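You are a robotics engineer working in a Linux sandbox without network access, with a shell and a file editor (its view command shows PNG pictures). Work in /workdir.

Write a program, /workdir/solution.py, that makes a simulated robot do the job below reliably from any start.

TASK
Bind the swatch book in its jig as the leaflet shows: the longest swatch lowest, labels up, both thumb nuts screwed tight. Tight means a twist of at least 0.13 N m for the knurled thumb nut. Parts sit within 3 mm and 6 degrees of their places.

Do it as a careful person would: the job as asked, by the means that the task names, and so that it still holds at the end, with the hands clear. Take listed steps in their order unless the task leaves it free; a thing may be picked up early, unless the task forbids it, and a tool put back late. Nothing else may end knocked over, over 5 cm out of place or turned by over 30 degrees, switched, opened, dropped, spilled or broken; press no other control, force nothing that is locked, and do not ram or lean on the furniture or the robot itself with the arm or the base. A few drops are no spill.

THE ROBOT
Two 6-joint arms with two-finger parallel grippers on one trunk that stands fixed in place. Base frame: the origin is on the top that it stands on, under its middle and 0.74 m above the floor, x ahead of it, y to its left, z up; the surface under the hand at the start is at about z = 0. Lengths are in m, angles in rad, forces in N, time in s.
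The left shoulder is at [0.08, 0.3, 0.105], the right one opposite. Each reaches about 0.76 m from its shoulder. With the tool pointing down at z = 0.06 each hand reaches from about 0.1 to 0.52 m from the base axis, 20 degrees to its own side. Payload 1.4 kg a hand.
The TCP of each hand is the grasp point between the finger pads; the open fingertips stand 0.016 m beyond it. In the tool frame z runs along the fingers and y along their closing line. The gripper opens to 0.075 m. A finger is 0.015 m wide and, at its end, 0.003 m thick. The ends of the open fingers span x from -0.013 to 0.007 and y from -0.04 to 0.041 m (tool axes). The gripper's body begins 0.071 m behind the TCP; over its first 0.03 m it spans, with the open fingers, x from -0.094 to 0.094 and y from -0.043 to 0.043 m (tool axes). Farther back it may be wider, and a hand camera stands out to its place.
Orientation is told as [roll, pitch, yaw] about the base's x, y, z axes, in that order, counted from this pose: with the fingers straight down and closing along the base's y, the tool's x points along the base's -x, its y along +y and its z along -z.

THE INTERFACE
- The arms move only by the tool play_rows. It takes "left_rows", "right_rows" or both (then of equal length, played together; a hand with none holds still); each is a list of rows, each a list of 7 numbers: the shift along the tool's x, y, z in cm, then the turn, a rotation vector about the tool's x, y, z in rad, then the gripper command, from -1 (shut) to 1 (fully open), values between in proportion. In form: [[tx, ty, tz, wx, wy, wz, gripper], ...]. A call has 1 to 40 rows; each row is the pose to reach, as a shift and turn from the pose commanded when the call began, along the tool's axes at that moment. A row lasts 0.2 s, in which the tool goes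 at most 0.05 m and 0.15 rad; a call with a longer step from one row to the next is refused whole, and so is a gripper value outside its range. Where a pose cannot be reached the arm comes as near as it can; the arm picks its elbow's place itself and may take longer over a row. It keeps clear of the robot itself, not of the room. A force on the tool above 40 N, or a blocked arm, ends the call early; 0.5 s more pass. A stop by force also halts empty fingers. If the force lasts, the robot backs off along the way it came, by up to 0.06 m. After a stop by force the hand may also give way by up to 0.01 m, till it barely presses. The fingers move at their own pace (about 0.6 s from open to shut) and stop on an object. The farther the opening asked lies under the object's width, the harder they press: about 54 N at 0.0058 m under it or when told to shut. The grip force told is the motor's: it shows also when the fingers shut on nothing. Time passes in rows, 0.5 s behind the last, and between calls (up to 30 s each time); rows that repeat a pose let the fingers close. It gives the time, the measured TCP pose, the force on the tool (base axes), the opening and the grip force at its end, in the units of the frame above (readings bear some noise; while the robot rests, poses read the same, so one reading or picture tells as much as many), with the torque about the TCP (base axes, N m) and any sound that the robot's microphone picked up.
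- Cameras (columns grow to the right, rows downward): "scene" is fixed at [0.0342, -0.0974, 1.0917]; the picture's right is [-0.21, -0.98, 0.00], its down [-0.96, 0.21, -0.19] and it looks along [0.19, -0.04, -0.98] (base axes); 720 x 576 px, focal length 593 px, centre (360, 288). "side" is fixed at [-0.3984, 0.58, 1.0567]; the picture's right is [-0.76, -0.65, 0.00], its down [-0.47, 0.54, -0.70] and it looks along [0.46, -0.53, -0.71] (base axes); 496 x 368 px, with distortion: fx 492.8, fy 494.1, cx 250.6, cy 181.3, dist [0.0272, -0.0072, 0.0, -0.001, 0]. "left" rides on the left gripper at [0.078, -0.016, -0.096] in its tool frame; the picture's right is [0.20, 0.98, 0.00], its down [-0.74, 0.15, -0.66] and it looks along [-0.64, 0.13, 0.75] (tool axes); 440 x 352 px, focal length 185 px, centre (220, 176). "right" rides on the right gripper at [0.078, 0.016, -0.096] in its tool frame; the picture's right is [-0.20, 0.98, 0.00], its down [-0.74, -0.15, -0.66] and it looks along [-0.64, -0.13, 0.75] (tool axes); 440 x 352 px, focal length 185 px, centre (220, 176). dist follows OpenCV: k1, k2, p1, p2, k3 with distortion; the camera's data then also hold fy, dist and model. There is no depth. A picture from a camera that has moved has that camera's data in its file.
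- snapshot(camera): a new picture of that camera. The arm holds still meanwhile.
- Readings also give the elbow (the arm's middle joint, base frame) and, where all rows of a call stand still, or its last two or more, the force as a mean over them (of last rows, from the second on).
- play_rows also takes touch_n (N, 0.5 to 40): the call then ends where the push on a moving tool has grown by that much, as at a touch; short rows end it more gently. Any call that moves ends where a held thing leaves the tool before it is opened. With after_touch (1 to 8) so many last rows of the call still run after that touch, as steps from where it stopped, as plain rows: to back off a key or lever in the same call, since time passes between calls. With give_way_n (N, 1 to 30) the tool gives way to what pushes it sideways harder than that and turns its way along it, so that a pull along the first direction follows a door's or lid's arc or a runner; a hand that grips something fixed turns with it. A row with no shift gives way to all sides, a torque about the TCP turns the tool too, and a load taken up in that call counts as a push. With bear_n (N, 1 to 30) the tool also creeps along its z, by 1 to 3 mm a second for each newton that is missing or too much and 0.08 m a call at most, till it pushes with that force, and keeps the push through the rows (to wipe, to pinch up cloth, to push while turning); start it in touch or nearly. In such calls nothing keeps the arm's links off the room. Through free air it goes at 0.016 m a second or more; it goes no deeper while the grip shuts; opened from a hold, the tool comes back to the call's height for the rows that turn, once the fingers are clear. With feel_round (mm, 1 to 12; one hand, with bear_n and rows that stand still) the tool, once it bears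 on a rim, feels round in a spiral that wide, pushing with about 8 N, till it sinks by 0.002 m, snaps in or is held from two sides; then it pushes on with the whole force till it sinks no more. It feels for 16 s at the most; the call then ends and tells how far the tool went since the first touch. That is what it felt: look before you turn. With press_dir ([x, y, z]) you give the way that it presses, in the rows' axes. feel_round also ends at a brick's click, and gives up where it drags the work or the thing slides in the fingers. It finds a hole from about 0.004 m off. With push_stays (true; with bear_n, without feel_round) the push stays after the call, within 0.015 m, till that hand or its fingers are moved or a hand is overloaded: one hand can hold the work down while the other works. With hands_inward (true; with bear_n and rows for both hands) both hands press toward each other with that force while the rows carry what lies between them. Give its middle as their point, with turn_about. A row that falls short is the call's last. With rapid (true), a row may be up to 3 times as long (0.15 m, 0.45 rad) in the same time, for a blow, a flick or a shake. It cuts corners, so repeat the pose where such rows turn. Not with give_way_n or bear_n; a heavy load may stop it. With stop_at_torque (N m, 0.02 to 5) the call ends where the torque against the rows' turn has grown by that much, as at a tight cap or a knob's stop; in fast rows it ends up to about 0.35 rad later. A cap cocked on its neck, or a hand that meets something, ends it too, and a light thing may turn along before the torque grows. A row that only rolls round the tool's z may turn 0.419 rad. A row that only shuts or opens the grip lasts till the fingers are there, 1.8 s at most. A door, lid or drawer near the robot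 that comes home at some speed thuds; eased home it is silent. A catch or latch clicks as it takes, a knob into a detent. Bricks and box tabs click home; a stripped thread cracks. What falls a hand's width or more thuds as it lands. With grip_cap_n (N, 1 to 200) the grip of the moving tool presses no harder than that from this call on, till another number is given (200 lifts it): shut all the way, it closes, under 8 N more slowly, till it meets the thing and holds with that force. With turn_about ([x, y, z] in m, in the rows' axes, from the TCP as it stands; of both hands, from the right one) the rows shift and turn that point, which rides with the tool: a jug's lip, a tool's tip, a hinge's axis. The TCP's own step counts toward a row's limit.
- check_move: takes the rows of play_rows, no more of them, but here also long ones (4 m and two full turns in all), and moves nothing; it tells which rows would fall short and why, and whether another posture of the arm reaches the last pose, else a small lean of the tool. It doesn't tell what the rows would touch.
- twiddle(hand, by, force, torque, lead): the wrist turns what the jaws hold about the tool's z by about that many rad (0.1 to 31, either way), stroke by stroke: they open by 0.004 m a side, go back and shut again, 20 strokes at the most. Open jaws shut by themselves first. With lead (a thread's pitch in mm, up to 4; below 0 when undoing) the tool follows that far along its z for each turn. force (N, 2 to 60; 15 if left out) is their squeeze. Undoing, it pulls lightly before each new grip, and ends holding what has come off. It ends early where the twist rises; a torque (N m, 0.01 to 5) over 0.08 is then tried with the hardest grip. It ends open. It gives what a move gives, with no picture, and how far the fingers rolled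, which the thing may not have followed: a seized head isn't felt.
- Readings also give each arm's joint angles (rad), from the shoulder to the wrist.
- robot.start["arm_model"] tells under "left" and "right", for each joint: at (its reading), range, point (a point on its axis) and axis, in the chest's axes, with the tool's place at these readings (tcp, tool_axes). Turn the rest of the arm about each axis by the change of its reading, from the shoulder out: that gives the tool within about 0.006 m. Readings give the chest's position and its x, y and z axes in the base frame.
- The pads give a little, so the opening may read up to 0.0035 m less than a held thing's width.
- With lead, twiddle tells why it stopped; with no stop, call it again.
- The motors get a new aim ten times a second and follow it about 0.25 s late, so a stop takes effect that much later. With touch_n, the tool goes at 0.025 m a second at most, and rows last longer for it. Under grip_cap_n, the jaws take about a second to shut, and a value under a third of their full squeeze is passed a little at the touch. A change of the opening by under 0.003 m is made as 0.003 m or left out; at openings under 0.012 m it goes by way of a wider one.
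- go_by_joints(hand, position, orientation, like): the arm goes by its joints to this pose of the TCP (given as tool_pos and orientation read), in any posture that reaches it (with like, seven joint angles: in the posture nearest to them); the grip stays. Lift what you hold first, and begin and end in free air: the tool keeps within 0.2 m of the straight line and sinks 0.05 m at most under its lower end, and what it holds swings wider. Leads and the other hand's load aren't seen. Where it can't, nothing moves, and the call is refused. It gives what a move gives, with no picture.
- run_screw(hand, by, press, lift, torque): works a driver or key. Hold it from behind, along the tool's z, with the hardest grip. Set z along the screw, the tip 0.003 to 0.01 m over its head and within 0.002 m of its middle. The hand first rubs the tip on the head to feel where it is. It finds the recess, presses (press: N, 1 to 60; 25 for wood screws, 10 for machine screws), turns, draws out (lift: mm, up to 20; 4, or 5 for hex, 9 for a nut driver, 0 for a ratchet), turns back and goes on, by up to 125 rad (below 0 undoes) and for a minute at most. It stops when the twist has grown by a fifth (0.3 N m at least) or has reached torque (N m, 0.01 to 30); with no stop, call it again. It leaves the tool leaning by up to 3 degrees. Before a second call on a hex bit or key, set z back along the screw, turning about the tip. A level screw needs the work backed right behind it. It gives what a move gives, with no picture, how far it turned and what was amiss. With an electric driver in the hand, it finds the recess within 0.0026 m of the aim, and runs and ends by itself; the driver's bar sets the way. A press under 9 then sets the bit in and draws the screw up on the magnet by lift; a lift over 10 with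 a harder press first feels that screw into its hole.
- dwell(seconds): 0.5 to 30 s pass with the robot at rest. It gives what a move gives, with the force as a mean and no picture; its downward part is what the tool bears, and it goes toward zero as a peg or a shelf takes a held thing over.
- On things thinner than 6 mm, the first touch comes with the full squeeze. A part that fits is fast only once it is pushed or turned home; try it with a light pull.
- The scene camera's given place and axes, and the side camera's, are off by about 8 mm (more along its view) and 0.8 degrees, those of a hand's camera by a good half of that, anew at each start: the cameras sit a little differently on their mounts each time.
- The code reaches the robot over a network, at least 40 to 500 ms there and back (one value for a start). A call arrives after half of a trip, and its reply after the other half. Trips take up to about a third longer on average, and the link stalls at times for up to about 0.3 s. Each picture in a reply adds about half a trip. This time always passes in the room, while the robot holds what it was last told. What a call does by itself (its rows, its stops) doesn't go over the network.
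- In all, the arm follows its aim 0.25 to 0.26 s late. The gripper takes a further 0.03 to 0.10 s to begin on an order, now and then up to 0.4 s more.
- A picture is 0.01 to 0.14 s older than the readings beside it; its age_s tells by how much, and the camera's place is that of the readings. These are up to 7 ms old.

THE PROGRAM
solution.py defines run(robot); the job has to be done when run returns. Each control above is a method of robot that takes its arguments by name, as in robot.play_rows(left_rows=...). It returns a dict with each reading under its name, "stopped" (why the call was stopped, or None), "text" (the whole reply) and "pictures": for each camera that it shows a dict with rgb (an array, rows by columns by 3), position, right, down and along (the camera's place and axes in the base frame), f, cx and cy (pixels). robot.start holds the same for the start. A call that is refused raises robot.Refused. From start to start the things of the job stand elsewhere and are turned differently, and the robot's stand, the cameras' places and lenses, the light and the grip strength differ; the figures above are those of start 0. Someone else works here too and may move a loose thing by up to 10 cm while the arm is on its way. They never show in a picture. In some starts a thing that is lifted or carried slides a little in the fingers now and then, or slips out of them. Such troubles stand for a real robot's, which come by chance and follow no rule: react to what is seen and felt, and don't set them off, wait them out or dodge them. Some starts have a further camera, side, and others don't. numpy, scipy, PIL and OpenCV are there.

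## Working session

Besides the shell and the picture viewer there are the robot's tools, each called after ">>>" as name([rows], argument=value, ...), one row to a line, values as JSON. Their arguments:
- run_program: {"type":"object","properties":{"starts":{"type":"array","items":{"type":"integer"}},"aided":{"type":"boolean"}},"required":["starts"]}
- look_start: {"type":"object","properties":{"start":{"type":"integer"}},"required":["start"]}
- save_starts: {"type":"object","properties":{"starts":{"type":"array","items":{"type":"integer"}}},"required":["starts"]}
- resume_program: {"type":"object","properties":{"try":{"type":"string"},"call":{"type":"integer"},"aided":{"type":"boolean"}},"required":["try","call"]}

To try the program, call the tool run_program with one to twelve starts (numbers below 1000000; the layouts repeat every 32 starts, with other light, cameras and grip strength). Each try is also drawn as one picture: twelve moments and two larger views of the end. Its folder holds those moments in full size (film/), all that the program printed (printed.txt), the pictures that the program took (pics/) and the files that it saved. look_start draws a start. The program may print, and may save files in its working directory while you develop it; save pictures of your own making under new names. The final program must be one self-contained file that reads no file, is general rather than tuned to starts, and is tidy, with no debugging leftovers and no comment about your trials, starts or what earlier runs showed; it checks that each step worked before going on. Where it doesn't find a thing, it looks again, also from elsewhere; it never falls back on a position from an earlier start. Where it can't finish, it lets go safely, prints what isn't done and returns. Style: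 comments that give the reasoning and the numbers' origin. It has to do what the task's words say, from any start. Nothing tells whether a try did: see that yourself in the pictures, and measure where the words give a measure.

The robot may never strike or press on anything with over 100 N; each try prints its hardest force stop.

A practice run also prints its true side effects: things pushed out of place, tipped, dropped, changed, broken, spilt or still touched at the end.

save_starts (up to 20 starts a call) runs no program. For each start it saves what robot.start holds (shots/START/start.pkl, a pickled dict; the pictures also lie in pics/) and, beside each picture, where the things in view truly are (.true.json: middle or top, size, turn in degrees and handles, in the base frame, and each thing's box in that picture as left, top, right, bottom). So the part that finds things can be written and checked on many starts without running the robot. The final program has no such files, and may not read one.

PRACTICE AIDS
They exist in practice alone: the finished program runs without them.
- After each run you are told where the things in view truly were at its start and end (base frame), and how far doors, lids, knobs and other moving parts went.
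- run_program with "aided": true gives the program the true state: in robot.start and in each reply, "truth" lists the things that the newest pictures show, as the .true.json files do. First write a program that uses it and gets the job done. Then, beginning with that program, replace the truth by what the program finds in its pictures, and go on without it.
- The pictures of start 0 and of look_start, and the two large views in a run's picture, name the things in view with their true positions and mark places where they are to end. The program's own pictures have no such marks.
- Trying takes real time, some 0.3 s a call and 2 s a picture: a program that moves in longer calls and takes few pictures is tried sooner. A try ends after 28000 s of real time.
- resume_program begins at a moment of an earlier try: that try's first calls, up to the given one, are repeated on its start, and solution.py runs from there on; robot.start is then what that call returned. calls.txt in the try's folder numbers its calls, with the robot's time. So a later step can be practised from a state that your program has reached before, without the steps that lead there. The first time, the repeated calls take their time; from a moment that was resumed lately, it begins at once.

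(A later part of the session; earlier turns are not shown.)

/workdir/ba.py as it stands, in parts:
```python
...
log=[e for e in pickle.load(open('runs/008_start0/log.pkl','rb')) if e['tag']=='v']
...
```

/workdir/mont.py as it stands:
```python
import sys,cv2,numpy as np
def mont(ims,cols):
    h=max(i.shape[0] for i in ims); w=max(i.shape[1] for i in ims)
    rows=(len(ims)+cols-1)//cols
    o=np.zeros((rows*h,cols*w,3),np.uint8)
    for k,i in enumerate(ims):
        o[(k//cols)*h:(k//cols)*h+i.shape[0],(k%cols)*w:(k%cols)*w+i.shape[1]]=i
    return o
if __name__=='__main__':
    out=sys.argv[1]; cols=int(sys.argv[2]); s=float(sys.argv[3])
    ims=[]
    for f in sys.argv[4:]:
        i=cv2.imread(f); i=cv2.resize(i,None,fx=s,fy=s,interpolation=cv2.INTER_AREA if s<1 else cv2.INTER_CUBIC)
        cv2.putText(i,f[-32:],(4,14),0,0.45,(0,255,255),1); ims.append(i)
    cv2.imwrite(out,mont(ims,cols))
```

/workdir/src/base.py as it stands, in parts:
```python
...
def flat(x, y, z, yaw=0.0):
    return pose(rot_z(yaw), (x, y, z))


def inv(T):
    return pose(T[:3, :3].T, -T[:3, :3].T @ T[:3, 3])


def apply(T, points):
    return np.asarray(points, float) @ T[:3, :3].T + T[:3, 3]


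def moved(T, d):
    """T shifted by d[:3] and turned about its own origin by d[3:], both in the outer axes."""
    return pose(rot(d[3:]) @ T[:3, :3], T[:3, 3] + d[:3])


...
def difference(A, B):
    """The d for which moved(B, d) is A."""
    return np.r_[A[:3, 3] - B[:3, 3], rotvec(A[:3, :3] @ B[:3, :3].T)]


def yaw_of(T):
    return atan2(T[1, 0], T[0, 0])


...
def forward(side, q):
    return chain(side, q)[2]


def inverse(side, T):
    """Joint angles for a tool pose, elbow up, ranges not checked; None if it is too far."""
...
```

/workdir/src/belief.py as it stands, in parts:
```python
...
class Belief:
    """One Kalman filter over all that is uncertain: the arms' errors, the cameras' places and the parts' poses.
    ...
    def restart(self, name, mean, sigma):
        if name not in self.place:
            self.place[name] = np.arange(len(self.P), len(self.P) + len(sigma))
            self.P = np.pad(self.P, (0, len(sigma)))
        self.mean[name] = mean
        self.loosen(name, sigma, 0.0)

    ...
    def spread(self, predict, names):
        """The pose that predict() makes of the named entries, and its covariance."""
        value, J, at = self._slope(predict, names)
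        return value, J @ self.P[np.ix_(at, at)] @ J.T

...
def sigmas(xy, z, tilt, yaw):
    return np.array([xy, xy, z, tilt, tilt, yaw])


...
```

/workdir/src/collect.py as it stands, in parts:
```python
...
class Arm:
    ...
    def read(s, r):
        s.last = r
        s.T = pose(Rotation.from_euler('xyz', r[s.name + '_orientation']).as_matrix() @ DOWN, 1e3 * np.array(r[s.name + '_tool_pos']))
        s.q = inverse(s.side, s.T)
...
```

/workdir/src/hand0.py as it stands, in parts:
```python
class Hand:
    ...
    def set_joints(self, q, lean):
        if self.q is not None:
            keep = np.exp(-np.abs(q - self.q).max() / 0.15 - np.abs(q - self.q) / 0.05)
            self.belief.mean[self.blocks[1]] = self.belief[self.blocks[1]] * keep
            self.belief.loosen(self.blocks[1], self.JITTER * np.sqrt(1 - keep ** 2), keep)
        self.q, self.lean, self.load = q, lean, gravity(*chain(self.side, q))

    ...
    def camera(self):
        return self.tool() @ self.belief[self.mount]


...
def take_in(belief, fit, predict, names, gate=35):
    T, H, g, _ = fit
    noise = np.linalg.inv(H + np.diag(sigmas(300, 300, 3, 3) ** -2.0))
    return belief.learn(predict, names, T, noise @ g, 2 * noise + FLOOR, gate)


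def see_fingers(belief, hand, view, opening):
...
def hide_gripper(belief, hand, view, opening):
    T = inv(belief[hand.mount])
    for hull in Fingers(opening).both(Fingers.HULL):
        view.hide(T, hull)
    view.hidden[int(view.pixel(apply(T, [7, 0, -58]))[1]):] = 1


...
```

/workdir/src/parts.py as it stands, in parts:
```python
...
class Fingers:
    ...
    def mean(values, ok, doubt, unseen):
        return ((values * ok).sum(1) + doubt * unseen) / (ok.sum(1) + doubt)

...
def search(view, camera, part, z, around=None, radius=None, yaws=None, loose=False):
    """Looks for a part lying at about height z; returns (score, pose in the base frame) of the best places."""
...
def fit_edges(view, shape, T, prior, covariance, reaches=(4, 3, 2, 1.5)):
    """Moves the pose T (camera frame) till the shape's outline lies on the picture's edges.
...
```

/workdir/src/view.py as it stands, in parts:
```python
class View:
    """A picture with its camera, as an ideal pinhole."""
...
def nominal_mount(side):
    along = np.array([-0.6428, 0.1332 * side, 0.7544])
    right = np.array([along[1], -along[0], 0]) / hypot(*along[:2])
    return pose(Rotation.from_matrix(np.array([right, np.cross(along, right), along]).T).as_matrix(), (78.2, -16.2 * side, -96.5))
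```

```bash
cd /workdir; cat src/collect.py; cat solution.py | tail -70; cat t_hand.py; cat data.py; cat runs/011_start32/printed.txt | head -60
```

```text
import pickle
class Arm:
    def __init__(s, robot, name):
        s.robot, s.name, s.side, s.grip = robot, name, 1 if name == 'left' else -1, 1.0
        s.read(robot.start)
    def read(s, r):
        s.last = r
        s.T = pose(Rotation.from_euler('xyz', r[s.name + '_orientation']).as_matrix() @ DOWN, 1e3 * np.array(r[s.name + '_tool_pos']))
        s.q = inverse(s.side, s.T)
    def sync(s, q):
        T = forward(s.side, q)
        r = s.robot.go_by_joints(hand=s.name, position=list(T[:3, 3] / 1e3), orientation=list(Rotation.from_matrix(T[:3, :3] @ DOWN).as_euler('xyz')), like=list(s.last[s.name + '_joint angles']))
        s.read(r); s.aim = q
    def play(s, qs, **kw):
        for i in range(0, len(qs), 40):
            B = inv(forward(s.side, s.aim)); rows = []
            for q in qs[i:i + 40]:
                D = B @ forward(s.side, q); rows.append([*map(float, D[:3, 3] / 10), *map(float, rotvec(D[:3, :3])), s.grip])
            r = s.robot.play_rows(**{s.name + '_rows': rows}, **kw); s.read(r); s.aim = qs[i:i + 40][-1]
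            if r['stopped'] or 'short' in r['text']: print(r['text'])
        return r
    def line(s, a, b):
        n = 1
        while True:
            qs = [a + (b - a) * k / n for k in range(n + 1)]; Ts = [forward(s.side, q) for q in qs]
            d = np.array([difference(x, y) for x, y in zip(Ts, Ts[1:])])
            if np.linalg.norm(d[:, :3], axis=1).max() < 45 and np.linalg.norm(d[:, 3:], axis=1).max() < .14: return qs[1:]
            n += 1
    def via(s, *qs):
        rows = []; a = s.aim
        for q in qs: rows += s.line(a, q); a = q
        return s.play(rows + [a] * 2)
def polar(side, a0, r, z, pitch):
    q = inverse(side, pose(rot_y(pitch) @ DOWN, (60 + r, 300 * side, z))); q[0] = a0; return q
def run(robot):
    log = []; arms = [Arm(robot, 'left'), Arm(robot, 'right')]
    def snap(a, tag, cam):
        r = robot.snapshot(camera=cam); log.append(dict(tag=tag, h=a.name, cam=cam, pic=r['pictures'][cam], read={k: v for k, v in a.last.items() if k not in ('truth', 'pictures')}, aim=a.aim, q=a.q, truth=r['truth']))
    for a in arms:
        a.sync(polar(a.side, a.q[0], 300, 150, -0.1))
        a.via(polar(a.side, a.side * 1.5, 260, 160, -0.1), polar(a.side, a.side * 2.35, 260, 160, -0.1), polar(a.side, a.side * 2.35, 380, 160, -0.2))
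    for c in ('scene', 'side'):
        if c in robot.start['pictures']: snap(arms[0], 'park', c)
    truth = {}
    for e in [robot.start] + log:
        ts = e['truth']
        for t in ts: truth[(t['name'], tuple(np.round(t['centre'], 2)))] = t
    for a in arms:
        for g in (-0.47, 0.44, 1.0):
            a.grip = g; a.play([a.aim] * 5); snap(a, 'grip', a.name)
        a.via(polar(a.side, a.side * 2.35, 260, 160, -0.1), polar(a.side, a.side * .8, 260, 160, -0.1))
        for t in truth.values():
            n = t['name']
            if not any(k in n for k in ('white', 'black', 'strip', 'nut', 'board', 'header', 'blue swatch', 'yellow')): continue
            c = np.array(t['centre']) * 1e3; y = radians(t['yaw'] + 90)
            if c[1] * a.side < 0: continue
            if 'swatch' in n: c[:2] += (t['size'][1] * 500 - 35.5) * np.array([cos(y), sin(y)])
            c[0] = min(c[0], 410); c[2] = 95 if 'board' in n else 80
            if 'nut' in n: y = atan2(c[1] - 300 * a.side, c[0] - 60)
            qs = [inverse(a.side, pose(rot_z(y + f) @ rot_y(p) @ DOWN, c)) for p in (-.15, 0, -.4) for f in (0, pi)]
            qs = [q for q in qs if margin(q) > .03 and hypot(*(chain(a.side, q)[1][4] - chain(a.side, q)[1][0])[:2]) > 150]
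            if not qs: print('no view', n); continue
            up = lambda q: q + [0, -.2, 0, 0, 0, 0]
            a.via(up(a.aim), up(qs[0]), qs[0]); snap(a, n, a.name)
        a.via(a.aim + [0, -.2, 0, 0, 0, 0], polar(a.side, a.side * .8, 260, 160, -0.1))
    pickle.dump(dict(log=log, truth=list(truth.values())), open('log.pkl', 'wb'))
    q2 = BEND - atan2(z - UPPER * sin(up), r - UPPER * cos(up)) - q1
    return np.array([q0, q1, q2, pitch - q1 - q2, asin(np.clip(L[1, 0], -1, 1)), atan2(-L[1, 2], L[1, 1])])


def margin(q):
    """How far the joints are from the ends of their ranges."""
    return -1.0 if q is None else min((q - LOW).min(), (HIGH - q).min())
import pickle
class Arm:
    def __init__(s, robot, name):
        s.robot, s.name, s.side, s.grip = robot, name, 1 if name == 'left' else -1, 1.0
        s.read(robot.start)
    def read(s, r):
        s.last = r
        s.T = pose(Rotation.from_euler('xyz', r[s.name + '_orientation']).as_matrix() @ DOWN, 1e3 * np.array(r[s.name + '_tool_pos']))
        s.q = inverse(s.side, s.T)
    def sync(s, q):
        T = forward(s.side, q)
        r = s.robot.go_by_joints(hand=s.name, position=list(T[:3, 3] / 1e3), orientation=list(Rotation.from_matrix(T[:3, :3] @ DOWN).as_euler('xyz')), like=list(s.last[s.name + '_joint angles']))
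        s.read(r); s.aim = q
    def play(s, qs, **kw):
        for i in range(0, len(qs), 40):
            B = inv(forward(s.side, s.aim)); rows = []
            for q in qs[i:i + 40]:
                D = B @ forward(s.side, q); rows.append([*map(float, D[:3, 3] / 10), *map(float, rotvec(D[:3, :3])), s.grip])
            r = s.robot.play_rows(**{s.name + '_rows': rows}, **kw); s.read(r); s.aim = qs[i:i + 40][-1]
            if r['stopped'] or 'short' in r['text']: print(r['text'])
        return r
    def line(s, a, b):
        n = 1
        while True:
            qs = [a + (b - a) * k / n for k in range(n + 1)]; Ts = [forward(s.side, q) for q in qs]
            d = np.array([difference(x, y) for x, y in zip(Ts, Ts[1:])])
            if np.linalg.norm(d[:, :3], axis=1).max() < 45 and np.linalg.norm(d[:, 3:], axis=1).max() < .14: return qs[1:]
            n += 1
    def via(s, *qs):
        rows = []; a = s.aim
        for q in qs: rows += s.line(a, q); a = q
        return s.play(rows + [a] * 2)
def polar(side, a0, r, z, pitch):
    q = inverse(side, pose(rot_y(pitch) @ DOWN, (60 + r, 300 * side, z))); q[0] = a0; return q

def run(robot):
    log = []; arms = [Arm(robot, 'left'), Arm(robot, 'right')]
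    def snap(a, tag, cam):
        r = robot.snapshot(camera=cam); log.append(dict(tag=tag, h=a.name, cam=cam, pic=r['pictures'][cam], read={k: v for k, v in a.last.items() if k not in ('truth', 'pictures')}, aim=a.aim, q=a.q))
    for a in arms:
        a.sync(polar(a.side, a.q[0], 280, 150, -0.1))
        a.via(polar(a.side, a.q[0], 190, 160, -0.1), polar(a.side, a.side * 2.35, 190, 160, -0.1), polar(a.side, a.side * 2.35, 380, 160, -0.2))
    snap(arms[0], 'park', 'scene')
    a = arms[1]; snap(a, 'grip', 'right')
    a.via(polar(a.side, a.side * 2.35, 190, 160, -0.1), polar(a.side, 0.5, 190, 160, -0.1))
    for p, y, pi_ in [((340, -100, 130), 0, -.3), ((330, -100, 80), 1.2, 0), ((250, -100, 80), -.6, -.1), ((260, -100, 60), 0, -.2), ((340, -100, 70), 0, -.2)]:
        q0 = inverse(-1, pose(rot_z(y) @ rot_y(pi_) @ DOWN, p)); print(margin(q0)); a.via(q0); a.play([q0] * 3); snap(a, 'cal', 'right')
    mid = np.array([0, .007, 0, 0, 0, 0]); fr = np.array([.009, .016, .016, .018, .018, .018])
    for j in range(6):
        e = np.eye(6)[j]
        for sg in (1, -1):
            a.play([a.aim + e * (q0[j] + sg * .045 - a.aim[j])] * 6); snap(a, (j, sg, 'moved'), 'right')
            a.play([a.aim + e * (a.q[j] + mid[j] - a.aim[j])] * 4); snap(a, (j, sg, 'mid'), 'right')
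            a.play([a.aim + e * (a.q[j] + mid[j] - sg * .65 * fr[j] - a.aim[j])] * 4); snap(a, (j, sg, 'back'), 'right')
        a.play([q0] * 4)
    pickle.dump(dict(log=log), open('log.pkl', 'wb'))
    # touch down on the jig with shut fingers, by position
    a.grip = 0.44
    for z in (50, 40, 34, 30, 27, 24, 21, 18, 15):
        a.via(inverse(-1, pose(rot_y(-.2) @ DOWN, (300, -100, z)))); print(z, a.T[:3, 3], a.last['right_ft_force'], np.round((a.aim - a.q) * 1e3))
    a.via(inverse(-1, pose(rot_y(-.2) @ DOWN, (300, -100, 60)))); a.via(inverse(-1, pose(rot_y(-.2) @ DOWN, (300, -100, 45))))
    r = a.play([inverse(-1, pose(rot_y(-.2) @ DOWN, (300, -100, z))) for z in range(42, 5, -3)], touch_n=4); print(r['text'])
    a.aim = a.q; a.via(inverse(-1, pose(rot_y(-.2) @ DOWN, (300, -100, 80)))); print(a.T[:3, 3])
from data import *
import time,sys
exec(''.join(open(f'src/{n}.py').read() for n in ('base','view','parts','belief','hand0')))
from mont import mont
np.set_printoptions(precision=1,suppress=True,linewidth=200)
L=logs(); ims=[]
def draw(v):
    im=cv2.resize(v.rgb[...,::-1].astype(np.uint8),None,fx=1.5,fy=1.5)
    for uv,ok in v.trace:
        for p,o in zip(uv,ok): cv2.circle(im,(int(p[0]*1.5+.75),int(p[1]*1.5+.75)),1,(0,255,0) if o else (0,0,255),-1)
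    return im[:330]
for s in (list(map(int,sys.argv[1:])) or L):
    B=Belief(); H={h:Hand(None,B,h) for h in('left','right')}; t0=time.time()
    v=View(L[s]['log'][0]['pic']); B.restart('scene',v.T,sigmas(10,14,.016,.016)); out=[]; found=[]
    for part in [JIG]+SWATCHES[1:7]+[BOARD,SWATCHES[0],SWATCHES[7],HEADER,STRIP]+NUTS:
        z=0 if part in (JIG,BOARD,*NUTS) else 6 if part is SWATCHES[7] else 12
        r=search(v,B['scene'],part,z)
        if not r or r[0][0]<.6: out.append(part.name[:3]+' none'); continue
        sc,T=r[0]; mid=lambda T:apply(T,[(part.x0+part.x1)/2,0,0]); second=max([a for a,Q in r if np.linalg.norm(mid(Q)-mid(T))>25],default=0)
        if not part.two_ended and cos(yaw_of(T))<0: T=T@flat(0,0,0,pi)
        B.restart(part.name,flat(*T[:2,3],z,yaw_of(T)),sigmas(40,7,.12,.3) if z==6 else sigmas(40,.2,.002,.3))
        pr=lambda:inv(B['scene'])@B[part.name]; T0,S=B.spread(pr,['scene',part.name]); fit=fit_edges(v,part,T0,T0,S,(2,1.5,1.5)); ok=take_in(B,fit,pr,['scene',part.name])
        out.append(f"{part.name[:3]} {sc*100:.0f}/{second*100:.0f} {fit[3]*100:.0f} {B.surprise:.0f},"); found.append(part)
        if part is JIG:
            l=climb(v,LEAFLET,np.array([inv(B['scene'])@T@flat(x,y,6,a)@pose(rot_y(-Leaflet.LEAN)) for x in (160,175,190,205,220) for y in (-40,-20,0,20,40) for a in (-.06,0,.06)]),np.array([6,6,6,0.03,0,.03]),tries=20); v.hide(l[1][0],LEAFLET.corners())
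        else: v.hide(pr(),part.corners(),1)
    print(s,' '.join(out),f'{time.time()-t0:.0f}s'); out=[]
    for e in L[s]['log']:
        if e['cam'] not in H or (s==46 and e['h']=='left'): continue
        h=H[e['h']]; v=View(e['pic']); q=inverse(h.side,v.T@inv(nominal_mount(h.side))); h.set_joints(q,np.tanh((e['aim']-q)/.005)); op=e['read'][e['h']+'_opening']*1e3
        if e['tag']=='grip':
            if op>70: out.append(f'fing {see_fingers(B,h,v,op)*100:.0f},')
            continue
        hide_gripper(B,h,v,op)
        ps=[p for p in found if p.name==e['tag'] or ('nut' in e['tag'] and p in NUTS)]
        for p in ps+[JIG]:
            pr=lambda:inv(h.camera())@B[p.name]; X=apply(pr(),at_height(p.rim,0))
            if (v.shows(v.pixel(X))&(X[:,2]>20)&(X[:,2]<260)).mean()<.3: continue
            a=see(B,v,p,pr,h.blocks+[h.mount,p.name]); out.append(f"{p.name[:3]} {a[0]*100:.0f} {a[1]*100:.0f} {a[2]:.0f},")
            if p is not JIG: v.hide(pr(),p.corners())
        ims.append(draw(v))
    print('    ',' '.join(out),f'{time.time()-t0:.0f}s')
    E=[]
    for p in found[1:]:
        key={'first':'knurled','second':'knurled','binding':'binding s'}.get(p.name.split()[0],p.name.split()[0]); m=apply(B[p.name],[(p.x0+p.x1)/2,0,0])[:2]
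        E.append(min([m-np.array(t['centre'][:2])*1e3 for t in L[s]['truth'] if t['name'].startswith(key)],key=np.linalg.norm))
    print('     err',np.mean(E,0),np.std(E,0),'white z',B['white swatch'][2].round(2) if 'white swatch' in B.mean else '',[(t['tilt'],t['foot_top_z']) for t in L[s]['truth'] if 'white' in t['name']])
cv2.imwrite('v/a.png',mont(ims[:15],3))
import pickle,glob,numpy as np
def logs():
    return {int(d.split('start')[1]):pickle.load(open(d+'/log.pkl','rb')) for d in sorted(glob.glob('runs/009_*')+glob.glob('runs/010_*'))}
0.413647675226283
0.3153060546168196
0.4097254366604317
0.606120618099121
0.5473524544036236
50 [ 298.2 -104.3   45.9] [5.3, 3.7, 0.4] [  3. -25.  13. -26.   5.  13.]
40 [ 299.  -103.2   39. ] [3.5, 1.4, 1.2] [  2. -15.  14. -25.   6.  10.]
34 [ 299.7 -102.5   35.8] [5.3, 2.0, 1.6] [  2.  -7.  16. -26.   5.  10.]
30 [ 299.8 -102.5   32.8] [4.4, 0.7, 3.2] [  2.  -1.  14. -24.   6.  10.]
27 [ 300.3 -102.2   30.7] [1.8, 0.9, 1.9] [  2.   1.  14. -23.   5.  10.]
24 [ 301.3 -101.6   29.2] [2.3, 0.1, 2.3] [  2.   6.  15. -22.   6.  10.]
21 [ 301.2 -101.4   28.7] [3.3, 2.0, 6.3] [  2.  11.  19. -29.   5.  11.]
18 [ 301.1 -101.3   28.5] [2.9, 1.7, 7.7] [  2.  15.  26. -40.   5.  11.]
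15 [ 301.1 -101.4   28.4] [2.5, 1.8, 9.7] [  2.  20.  33. -51.   5.  11.]
t: 143.4
left_tool_pos: [-0.2049, 0.5707, 0.1631]
left_orientation: [-0.005, -0.201, 2.344]
left_ft_force: [0.7, -0.1, 0.3]
left_wrist_torque: [0.0, 0.0, 0.0]
left_opening: 0.075
left_grasp_force: 0.0
left_joint angles: [-2.347, 0.428, 0.0, 1.134, 1.379, 1.566, -0.003]
left_elbow: [-0.0311, 0.392, 0.3451]
right_tool_pos: [0.3008, -0.1014, 0.0291]
right_orientation: [0.0, -0.211, 0.009]
right_ft_force: [0.1, -0.9, 1.3]
right_wrist_torque: [0.07, 0.01, 0.0]
right_opening: 0.054
right_grasp_force: 0.1
right_joint angles: [0.674, 0.194, 0.0, 1.984, 0.798, 1.702, 0.654]
right_elbow: [0.115, -0.2559, 0.3641]
right joints allow a turn about the tool's z of: [1.396, -2.793]
chest position: [0.0001, 0.0, 0.1048]
chest axes: [[1.0, 0.0, 0.0], [0.0, 1.0, 0.0], [0.0, 0.0, 1.0]]
stopped in row 11 (right hand): the force on the tool changed by as much as was asked; the commanded pose now lies on the row's line, as far along as the tool got
t: 143.4
left_tool_pos: [-0.2049, 0.5707, 0.1631]
left_orientation: [-0.005, -0.201, 2.344]
left_ft_force: [0.7, -0.1, 0.3]
left_wrist_torque: [0.0, 0.0, 0.0]
left_opening: 0.075
left_grasp_force: 0.0
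left_joint angles: [-2.347, 0.428, 0.0, 1.134, 1.379, 1.566, -0.003]
left_elbow: [-0.0311, 0.392, 0.3451]
right_tool_pos: [0.3008, -0.1014, 0.0291]
right_orientation: [0.0, -0.211, 0.009]
right_ft_force: [0.1, -0.9, 1.3]
right_wrist_torque: [0.07, 0.01, 0.0]
right_opening: 0.054
right_grasp_force: 0.1
right_joint angles: [0.674, 0.194, 0.0, 1.984, 0.798, 1.702, 0.654]
right_elbow: [0.115, -0.2559, 0.3641]
right joints allow a turn about the tool's z of: [1.396, -2.793]
chest position: [0.0001, 0.0, 0.1048]
chest axes: [[1.0, 0.0, 0.0], [0.0, 1.0, 0.0], [0.0, 0.0, 1.0]]
stopped in row 11 (right hand): the force on the tool changed by as much as was asked; the commanded pose now lies on the row's line, as far along as the tool got
[ 300.4 -102.3   68.8]
```

View /workdir/start0/pics/000_scene.png

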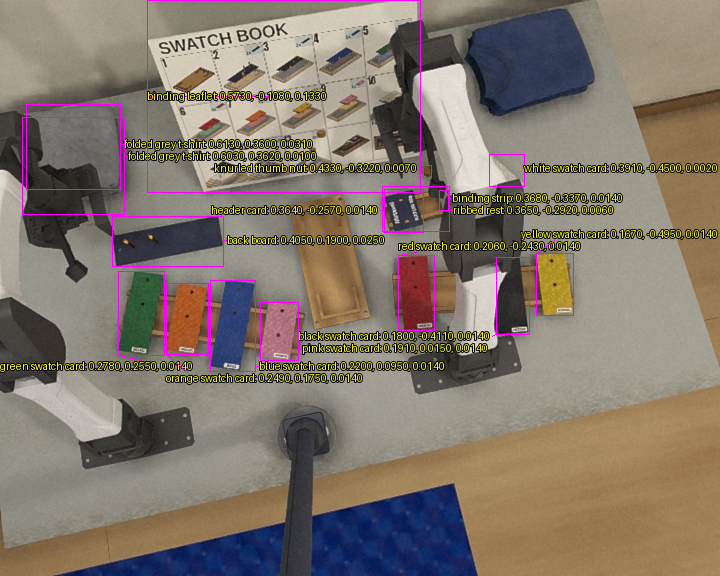

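```bash
cd /workdir; cat > t_back.py <<'EOF'
import pickle,numpy as np,time,sys
exec(''.join(open(f'src/{n}.py').read() for n in ('base','view','parts','belief','hand0')))
from mont import mont
np.set_printoptions(precision=1,suppress=True,linewidth=200)
L=pickle.load(open('runs/011_start32/log.pkl','rb'))['log']
B=Belief(); h=Hand(None,B,'right')
v=View(L[0]['pic']); B.restart('scene',v.T,sigmas(10,14,.016,.016))
r=search(v,B['scene'],JIG,0); T=r[0][1]
if cos(yaw_of(T))<0: T=T@flat(0,0,0,pi)
B.restart('jig',flat(*T[:2,3],0,yaw_of(T)),sigmas(40,.2,.002,.3))
pr=lambda:inv(B['scene'])@B['jig']; T0,S=B.spread(pr,['scene','jig']); fit=fit_edges(v,JIG,T0,T0,S,(2,1.5,1.5)); take_in(B,fit,pr,['scene','jig'])
out=[];ims=[]
def draw(v):
    im=cv2.resize(v.rgb[...,::-1].astype(np.uint8),None,fx=1.5,fy=1.5)
    for uv,ok in v.trace[-1:]:
        for p,o in zip(uv,ok): cv2.circle(im,(int(p[0]*1.5+.75),int(p[1]*1.5+.75)),1,(0,255,0) if o else (0,0,255),-1)
    return im
for e in L[1:]:
    v=View(e['pic']); q=inverse(h.side,v.T@inv(nominal_mount(h.side))); h.set_joints(q,np.tanh((e['aim']-q)/.005)); op=e['read']['right_opening']*1e3
    if e['tag']=='grip': print(see_fingers(B,h,v,op)); continue
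    hide_gripper(B,h,v,op)
    pr=lambda:inv(h.camera())@B['jig']
    a=see(B,v,JIG,pr,h.blocks+[h.mount,'jig'])
    T0=pr(); fit=fit_edges(v,JIG,T0,T0,np.diag(sigmas(20,20,.1,.1)**2),(2,1.5,1.5))
    out.append(dict(tag=e['tag'],qc=q,qp=e['q'],aim=e['aim'],T=fit[0],H=fit[1],j=e['read']['right_joint angles']))
    if len(ims)<6: ims.append(draw(v))
    print(e['tag'],np.round(a,2),'lag',(e['aim']-q)*1e3,'c-p',(q-e['q'])*1e3)
pickle.dump((out,B['jig'],B[h.mount],B[h.blocks[0]]),open('back.pkl','wb'))
print(B[h.blocks[0]][6:]*1e3)
cv2.imwrite('v/a.png',mont(ims,3))
EOF
python t_back.py
```

```text
1.0
cal [0.8 1.  9.6] lag [ 14.2  15.1 -14.6 -27.9 -26.9  22. ] c-p [-0.2  2.7 -3.2 -0.3  2.1  0.4]
cal [0.8 1.  2.7] lag [  8.8  14.6 -14.5  19.6  17.2 -16.2] c-p [-0.5  1.2 -2.4 -0.2  2.6  0.6]
cal [0.8 1.  5.7] lag [  8.6 -27.4  17.8 -22.1 -22.5  15.6] c-p [-0.3  1.4 -0.2 -2.4  2.6  0.2]
cal [0.8 0.8 4.6] lag [ 10.2  -9.9  14.3 -19.8 -19.2 -16.8] c-p [ 0.3  2.4 -2.3 -0.4  1.   1.4]
cal [0.7 1.  3.9] lag [ -8.9  15.4 -15.1  23.3   2.9 -23.1] c-p [-1.1  2.3 -2.5 -0.   2.5  1.5]
(0, 1, 'moved') [0.7 1.  2.5] lag [  8.   11.5  -8.8  17.    2.  -20.1] c-p [-0.1  2.6 -2.  -0.9  2.   1.8]
(0, 1, 'mid') [0.7 0.9 0.2] lag [  1.8  11.4  -8.   16.8   2.1 -13.8] c-p [-0.3  2.8 -3.4  0.8  2.1  1.9]
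(0, 1, 'back') [0.7 1.  5.8] lag [ -1.   12.4  -8.4  17.1   1.5 -12.2] c-p [-2.1  0.1 -0.7 -1.6  3.2 -1.1]
(0, -1, 'moved') [0.7 1.  1.8] lag [ -0.1  11.6  -7.7  16.7   2.1 -11.2] c-p [ 0.5  1.2 -1.  -0.8  1.   2.2]
(0, -1, 'mid') [0.7 1.  0.6] lag [ -0.4  11.3  -7.3  16.7   2.  -11.1] c-p [ 0.4  1.5 -1.4 -0.8  1.   2.1]
(0, -1, 'back') [0.7 1.  6.4] lag [  2.1  11.2  -7.7  17.2   2.  -11.3] c-p [ 0.3  0.7 -0.9 -0.7  1.1  1.9]
(1, 1, 'moved') [0.7 1.  1.2] lag [  7.9  18.1  -7.6  17.1   2.3 -11.7] c-p [-0.1  2.  -2.2 -0.2  2.1  1.6]
(1, 1, 'mid') [0.7 1.  0.6] lag [  7.5   5.   -7.   16.4   1.9 -11.6] c-p [ 0.1  1.5 -1.4 -1.3  2.   1.4]
(1, 1, 'back') [0.7 1.  0.7] lag [  8.   -4.6  -5.6  15.7   1.4 -10.6] c-p [-0.1  2.1 -2.7 -0.3  0.8  0.8]
(1, -1, 'moved') [0.7 1.  3.3] lag [  7.3 -20.3  -4.3  14.6   2.3 -11.2] c-p [ 0.3  1.3 -1.4 -0.7  1.3  2.3]
(1, -1, 'mid') [0.8 1.  1.2] lag [  7.1   3.9  -4.7  15.1   1.7 -10.9] c-p [ 0.2  2.4 -2.2 -0.3  1.5  1.6]
(1, -1, 'back') [0.7 1.  4.3] lag [  6.2  14.5  -5.9  16.1   1.9 -11.7] c-p [ 0.5  0.9 -0.1 -1.7  1.6  1.6]
(2, 1, 'moved') [0.7 1.  0.4] lag [  5.6  16.4  18.3  15.    2.  -10.9] c-p [-0.2  1.2 -1.9  1.   1.3  2.1]
(2, 1, 'mid') [0.7 1.  0.8] lag [  5.   16.1   1.9  15.    2.5 -11. ] c-p [-0.8  0.5 -0.6 -0.6  2.7  0.9]
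(2, 1, 'back') [0.7 1.  0.9] lag [  4.8  16.1  -9.5  15.2   1.8 -10.8] c-p [-0.3  1.2 -1.4  0.2  1.7  1.1]
(2, -1, 'moved') [0.7 1.  3.6] lag [  4.5  10.4  -4.4  14.2   2.  -10.6] c-p [ 0.2  2.5 -1.2 -1.7  1.8  2.2]
(2, -1, 'mid') [0.8 1.  1.6] lag [  4.7  10.3   1.8  14.1   2.  -10.3] c-p [ 0.2  2.3 -1.1 -2.   1.8  2. ]
(2, -1, 'back') [0.8 1.  1.7] lag [  4.3  10.   11.4  13.7   2.2 -10.1] c-p [ 0.4  2.9 -2.1 -0.9  1.7  1.7]
(3, 1, 'moved') [0.7 1.  1.8] lag [ 4.3 10.5 11.7 20.6  1.1 -9.5] c-p [-0.1  1.8 -0.9 -1.6  1.2  1.6]
(3, 1, 'mid') [0.8 1.  2.3] lag [  3.6  10.1  11.3   2.7   1.8 -10.5] c-p [-0.7  2.7 -1.9 -0.9  2.7  1.3]
(3, 1, 'back') [0.8 1.  8.1] lag [  5.3  10.1  11.1 -10.3   0.7  -8.4] c-p [-0.1  1.6 -0.7 -2.1  1.5  1.4]
(3, -1, 'moved') [0.7 1.  1.3] lag [  3.7  10.2  10.3 -26.9   1.5  -9.2] c-p [ 0.1  0.   0.3 -1.9  1.8 -0.1]
(3, -1, 'mid') [0.7 1.  1.5] lag [ 4.3 10.4  9.7  1.1  1.4 -8.9] c-p [ 0.1  1.3 -1.4 -0.2  1.8  0.2]
(3, -1, 'back') [0.7 1.  1.3] lag [ 3.4 10.2  9.1 11.7  1.8 -9.1] c-p [ 0.1 -0.4  1.  -2.6  1.7  1.1]
(4, 1, 'moved') [0.8 1.  5.6] lag [ 2.5  9.3  9.1 16.  20.1 -9.3] c-p [ 0.1  1.5 -1.  -0.9  2.3  1.9]
(4, 1, 'mid') [0.7 1.  0.4] lag [ 2.6  9.4  8.3 15.7  0.3 -9.2] c-p [ 0.3  0.7 -0.5 -0.8  1.3  2. ]
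(4, 1, 'back') [0.7 1.  2.7] lag [  2.6   9.4   7.9  15.6 -11.3  -8.9] c-p [ 0.6  3.4 -2.7  0.4  1.5  2.2]
(4, -1, 'moved') [0.7 1.  1.6] lag [  2.6   8.8   8.8  15.2 -25.   -8. ] c-p [-0.6  1.9 -1.9 -0.7  2.5  0.3]
(4, -1, 'mid') [0.7 1.  5.9] lag [ 2.   8.4  8.3 15.2 -4.2 -8.4] c-p [-0.4  1.8 -1.8 -0.8  2.4  0.2]
(4, -1, 'back') [0.8 1.  0.9] lag [ 1.2  8.8  7.2 15.6  7.7 -9.6] c-p [ 1.   1.7 -0.8 -1.9  1.1  1.9]
(5, 1, 'moved') [0.7 1.  3.5] lag [ 1.   8.5  6.3 15.7 14.8  9.6] c-p [ 0.6  2.7 -2.1 -0.1  1.   1.8]
(5, 1, 'mid') [0.8 1.  4.1] lag [ 0.7  7.8  6.4 15.3 14.3 -1.3] c-p [ 0.1  1.1  0.  -2.4  1.6  2.2]
(5, 1, 'back') [0.7 1.  1.1] lag [  0.4   7.8   6.2  15.4  15.  -12.1] c-p [ 0.7  1.4 -0.1 -2.2  0.8  1.6]
(5, -1, 'moved') [0.7 1.  2. ] lag [  0.8   7.1   7.2  14.4  13.8 -18. ] c-p [-0.9  2.8 -2.8 -1.   2.7  0.7]
(5, -1, 'mid') [0.7 1.  2.1] lag [ 0.1  7.   6.9 14.  14.3 -2. ] c-p [-0.5  3.5 -3.2 -0.5  2.2  1.7]
(5, -1, 'back') [0.7 1.  8. ] lag [ 1.6  8.1  4.7 15.  13.2  8.9] c-p [-0.3  1.   0.3 -2.9  1.8  0.4]
[  5.8   8.1   3.9   8.  -22.7 -87.9   0.   -0.2   1.2   8.4   3.1   0.2  -4.   -1.2  -0.2  -0.8  -2.8  -0.5]
```

```bash
cd /workdir; cat > t_back2.py <<'EOF'
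import pickle,numpy as np
exec(''.join(open(f'src/{n}.py').read() for n in ('base',)))
from scipy.optimize import least_squares
np.set_printoptions(precision=2,suppress=True,linewidth=200)
out,J,M,A=pickle.load(open('back.pkl','rb'))
out=out[4:]
j=np.array([o['j'] for o in out]); qp=np.array([o['qp'] for o in out]); qc=np.array([o['qc'] for o in out]); aim=np.array([o['aim'] for o in out])
print(j[0],qp[0])
import itertools
jj=j[:,[0,1,3,4,5,6]]*[1,1,1,1,1,1]
for k in range(6):
    s=np.polyfit(jj[:,k],qp[:,k],1); s0=np.sign(s[0]); jj[:,k]=s0*jj[:,k]+(qp[:,k]-s0*jj[:,k]).mean(); print(k,s,(qp[:,k]-s0*j[:,[0,1,3,4,5,6]][:,k]).mean())
hist=np.zeros_like(qp); cur=np.sign(aim[0]-qp[0])
for i in range(len(qp)):
    if i: cur=np.clip(cur+(jj[i]-jj[i-1])/.003,-1,1)
    hist[i]=cur
lag=aim-jj
models={'none':0*lag,'tanh5':np.tanh(lag/.005),'lin':lag/.015,'hist':hist}
for sn,q in (('qc',qc),('qp',qp),('j',jj),('mean',(qc+qp+jj)/3)):
  for mn,le in models.items():
    def res(x,raw=False):
        R=[]
        for i,o in enumerate(out):
            T=inv(forward(-1,q[i]+A[6:12]+x[6:12]*le[i])@M)@moved(J,x[:6]); d=difference(o['T'],T)
            if raw: R.append(apply(o['T'],[42,0,30])-apply(T,[42,0,30])); continue
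            N=np.linalg.inv(o['H']); R.append(np.linalg.cholesky(np.linalg.inv(N+np.diag([.02,.02,.02,1e-4,1e-4,1e-4])**2)).T@d)
        return np.array(R) if raw else np.r_[np.ravel(R),x[6:]/.01]
    r=least_squares(res,np.zeros(12),x_scale=[1]*3+[.01]*9)
    print(sn,mn,round(2*r.cost/len(out),1),r.x[6:]*1e3,res(r.x,True).std(0))
EOF
python t_back2.py; cat runs/011_start32/pics/$(ls runs/011_start32/pics | grep json | tail -1)
```

```text
[0.61 0.26 0.   1.73 0.97 1.69 0.62] [ 0.61  0.26  0.16  0.97 -0.12  0.62]
0 [ 1.01 -0.01] 0.00018925186643551031
1 [ 1.01 -0.  ] -0.00015737023095283245
2 [ 1.02 -1.61] -1.5708332993533272
3 [ 1.01 -0.01] 1.746063677295936e-05
4 [-1.    1.58] 1.57092464328244
5 [0.99 0.01] -0.00013520386692966136
qc none 322.3 [0. 0. 0. 0. 0. 0.] [0.61 0.38 0.49]
qc tanh5 154.4 [-3.5  -1.38  0.51  0.32 -2.16 -4.26] [0.39 0.35 0.37]
qc lin 134.9 [-5.73 -1.24  0.42 -0.29 -3.18 -3.42] [0.39 0.32 0.38]
qc hist 56.9 [-3.19 -0.76 -0.37 -1.27 -1.54 -3.86] [0.24 0.21 0.35]
qp none 274.3 [0. 0. 0. 0. 0. 0.] [0.56 0.35 0.5 ]
qp tanh5 123.4 [-3.25 -1.13  0.54  0.15 -1.96 -4.34] [0.33 0.35 0.41]
qp lin 110.2 [-5.23 -1.06  0.51 -0.35 -2.79 -3.84] [0.34 0.32 0.4 ]
qp hist 49.6 [-2.85 -0.85 -0.18 -1.17 -1.58 -3.74] [0.21 0.25 0.36]
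j none 318.6 [0. 0. 0. 0. 0. 0.] [0.58 0.38 0.53]
j tanh5 169.1 [-2.84 -1.97  0.62 -0.28 -1.59 -4.77] [0.37 0.38 0.43]
j lin 157.7 [-4.4  -1.54  0.6  -0.49 -2.55 -4.57] [0.37 0.38 0.44]
j hist 86.0 [-2.56 -1.66 -0.02 -1.7  -1.88 -3.22] [0.27 0.26 0.41]
mean none 280.3 [0. 0. 0. 0. 0. 0.] [0.57 0.33 0.5 ]
mean tanh5 126.3 [-3.2  -1.5   0.56  0.06 -1.91 -4.46] [0.34 0.32 0.39]
mean lin 111.2 [-5.12 -1.28  0.51 -0.38 -2.84 -3.95] [0.34 0.3  0.39]
mean hist 43.5 [-2.86 -1.09 -0.19 -1.38 -1.67 -3.61] [0.21 0.19 0.36]
{"position": [0.2475, -0.0861, 0.15], "right": [0.1779, 0.983, 0.0458], "down": [0.5722, -0.1413, 0.8078], "along": [0.8006, -0.1175, -0.5876], "f": 185.1, "cx": 220.0, "cy": 176.0, "age_s": 0.02}
```

```bash
cd /workdir; mkdir -p old; mv src/kin0.py src/kin1.py src/hand0.py ba.py kfit.py ffit.py *.pkl t_back*.py t_hand.py t_scene.py old/; df -h . | tail -1
grep -h -i -A3 "check_move\|would fall" runs/00[3-8]*/printed.txt | cut -c1-400 | head -12; head -5 runs/011_start32/calls.txt | cut -c1-200; ls runs/011_start32/pics | head -8
python - <<'EOF'
import pickle,cv2,numpy as np,glob
L=pickle.load(open('runs/011_start32/log.pkl','rb'))['log']
fs=sorted(glob.glob('runs/011_start32/pics/*.png'))
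im=cv2.imread(fs[-1])[...,::-1]; print(fs[-1],np.abs(im.astype(int)-L[-1]['pic']['rgb']).max(), {k:v for k,v in L[-1]['pic'].items() if k!='rgb'})
print(L[-1]['read'].keys())
a=L[5]['pic']['rgb'];b=L[6]['pic']['rgb']
cv2.imwrite('v/a.png',cv2.resize(np.hstack([a,b])[:280,:,::-1],None,fx=1.6,fy=1.6,interpolation=cv2.INTER_CUBIC))
EOF
```

```text
/dev/vda        252G  2.0G   80G   3% /
{'stopped': None, 'text': 'left hand would fall short: row 1 (row 1: joint 4 at its end (1 is at the shoulder); short by 0.261 m and 0.0 rad; no clear posture reaches the last pose from here)', 'left hand would fall short': 'row 1 (row 1: joint 4 at its end (1 is at the shoulder); short by 0.261 m and 0.0 rad; no clear posture reaches the last pose from here)', 'truth': [{'name': 'back board', 'ce
go 7.1 None [] L [0.4071, 0.2526, 0.0713] [-0.028, -0.008, -1.489] [-6.9, 2.9, -2.3] R [0.4003, -0.2914, 0.122] [0.023, 0.003, -0.009] [0.7, 0.9, 0.2]
snap dict_keys(['stopped', 'text', 'taken', 'truth', 'pictures']) taken
go 9.1 None [] L [0.4152, 0.2111, 0.0723] [-0.009, -0.014, -1.59] [-8.3, 2.9, -2.8] R [0.4003, -0.2914, 0.122] [0.023, 0.003, -0.009] [0.1, -0.5, -0.7]
1 1.1 s go_by_joints
2 7.3 s play_rows
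3 8.4 s go_by_joints
4 14.6 s play_rows
5 14.8 s snapshot
000_left.json
000_left.png
000_right.json
000_right.png
000_scene.json
000_scene.png
000_side.json
000_side.png
runs/011_start32/pics/119_right.png 0 {'position': array([ 0.2475, -0.0861,  0.15  ]), 'right': array([0.1779, 0.983 , 0.0458]), 'down': array([ 0.5722, -0.1413,  0.8078]), 'along': array([ 0.8006, -0.1175, -0.5876]), 'f': 185.1, 'cx': 220.0, 'cy': 176.0, 'age_s': 0.02}
dict_keys(['stopped', 'text', 't', 'left_tool_pos', 'left_orientation', 'left_ft_force', 'left_mean force', 'left_wrist_torque', 'left_opening', 'left_grasp_force', 'left_joint angles', 'left_elbow', 'right_tool_pos', 'right_orientation', 'right_ft_force', 'right_mean force', 'right_wrist_torque', 'right_opening', 'right_grasp_force', 'right_joint angles', 'right_elbow', "right joints allow a turn about the tool's z of", 'chest position', 'chest axes'])
```

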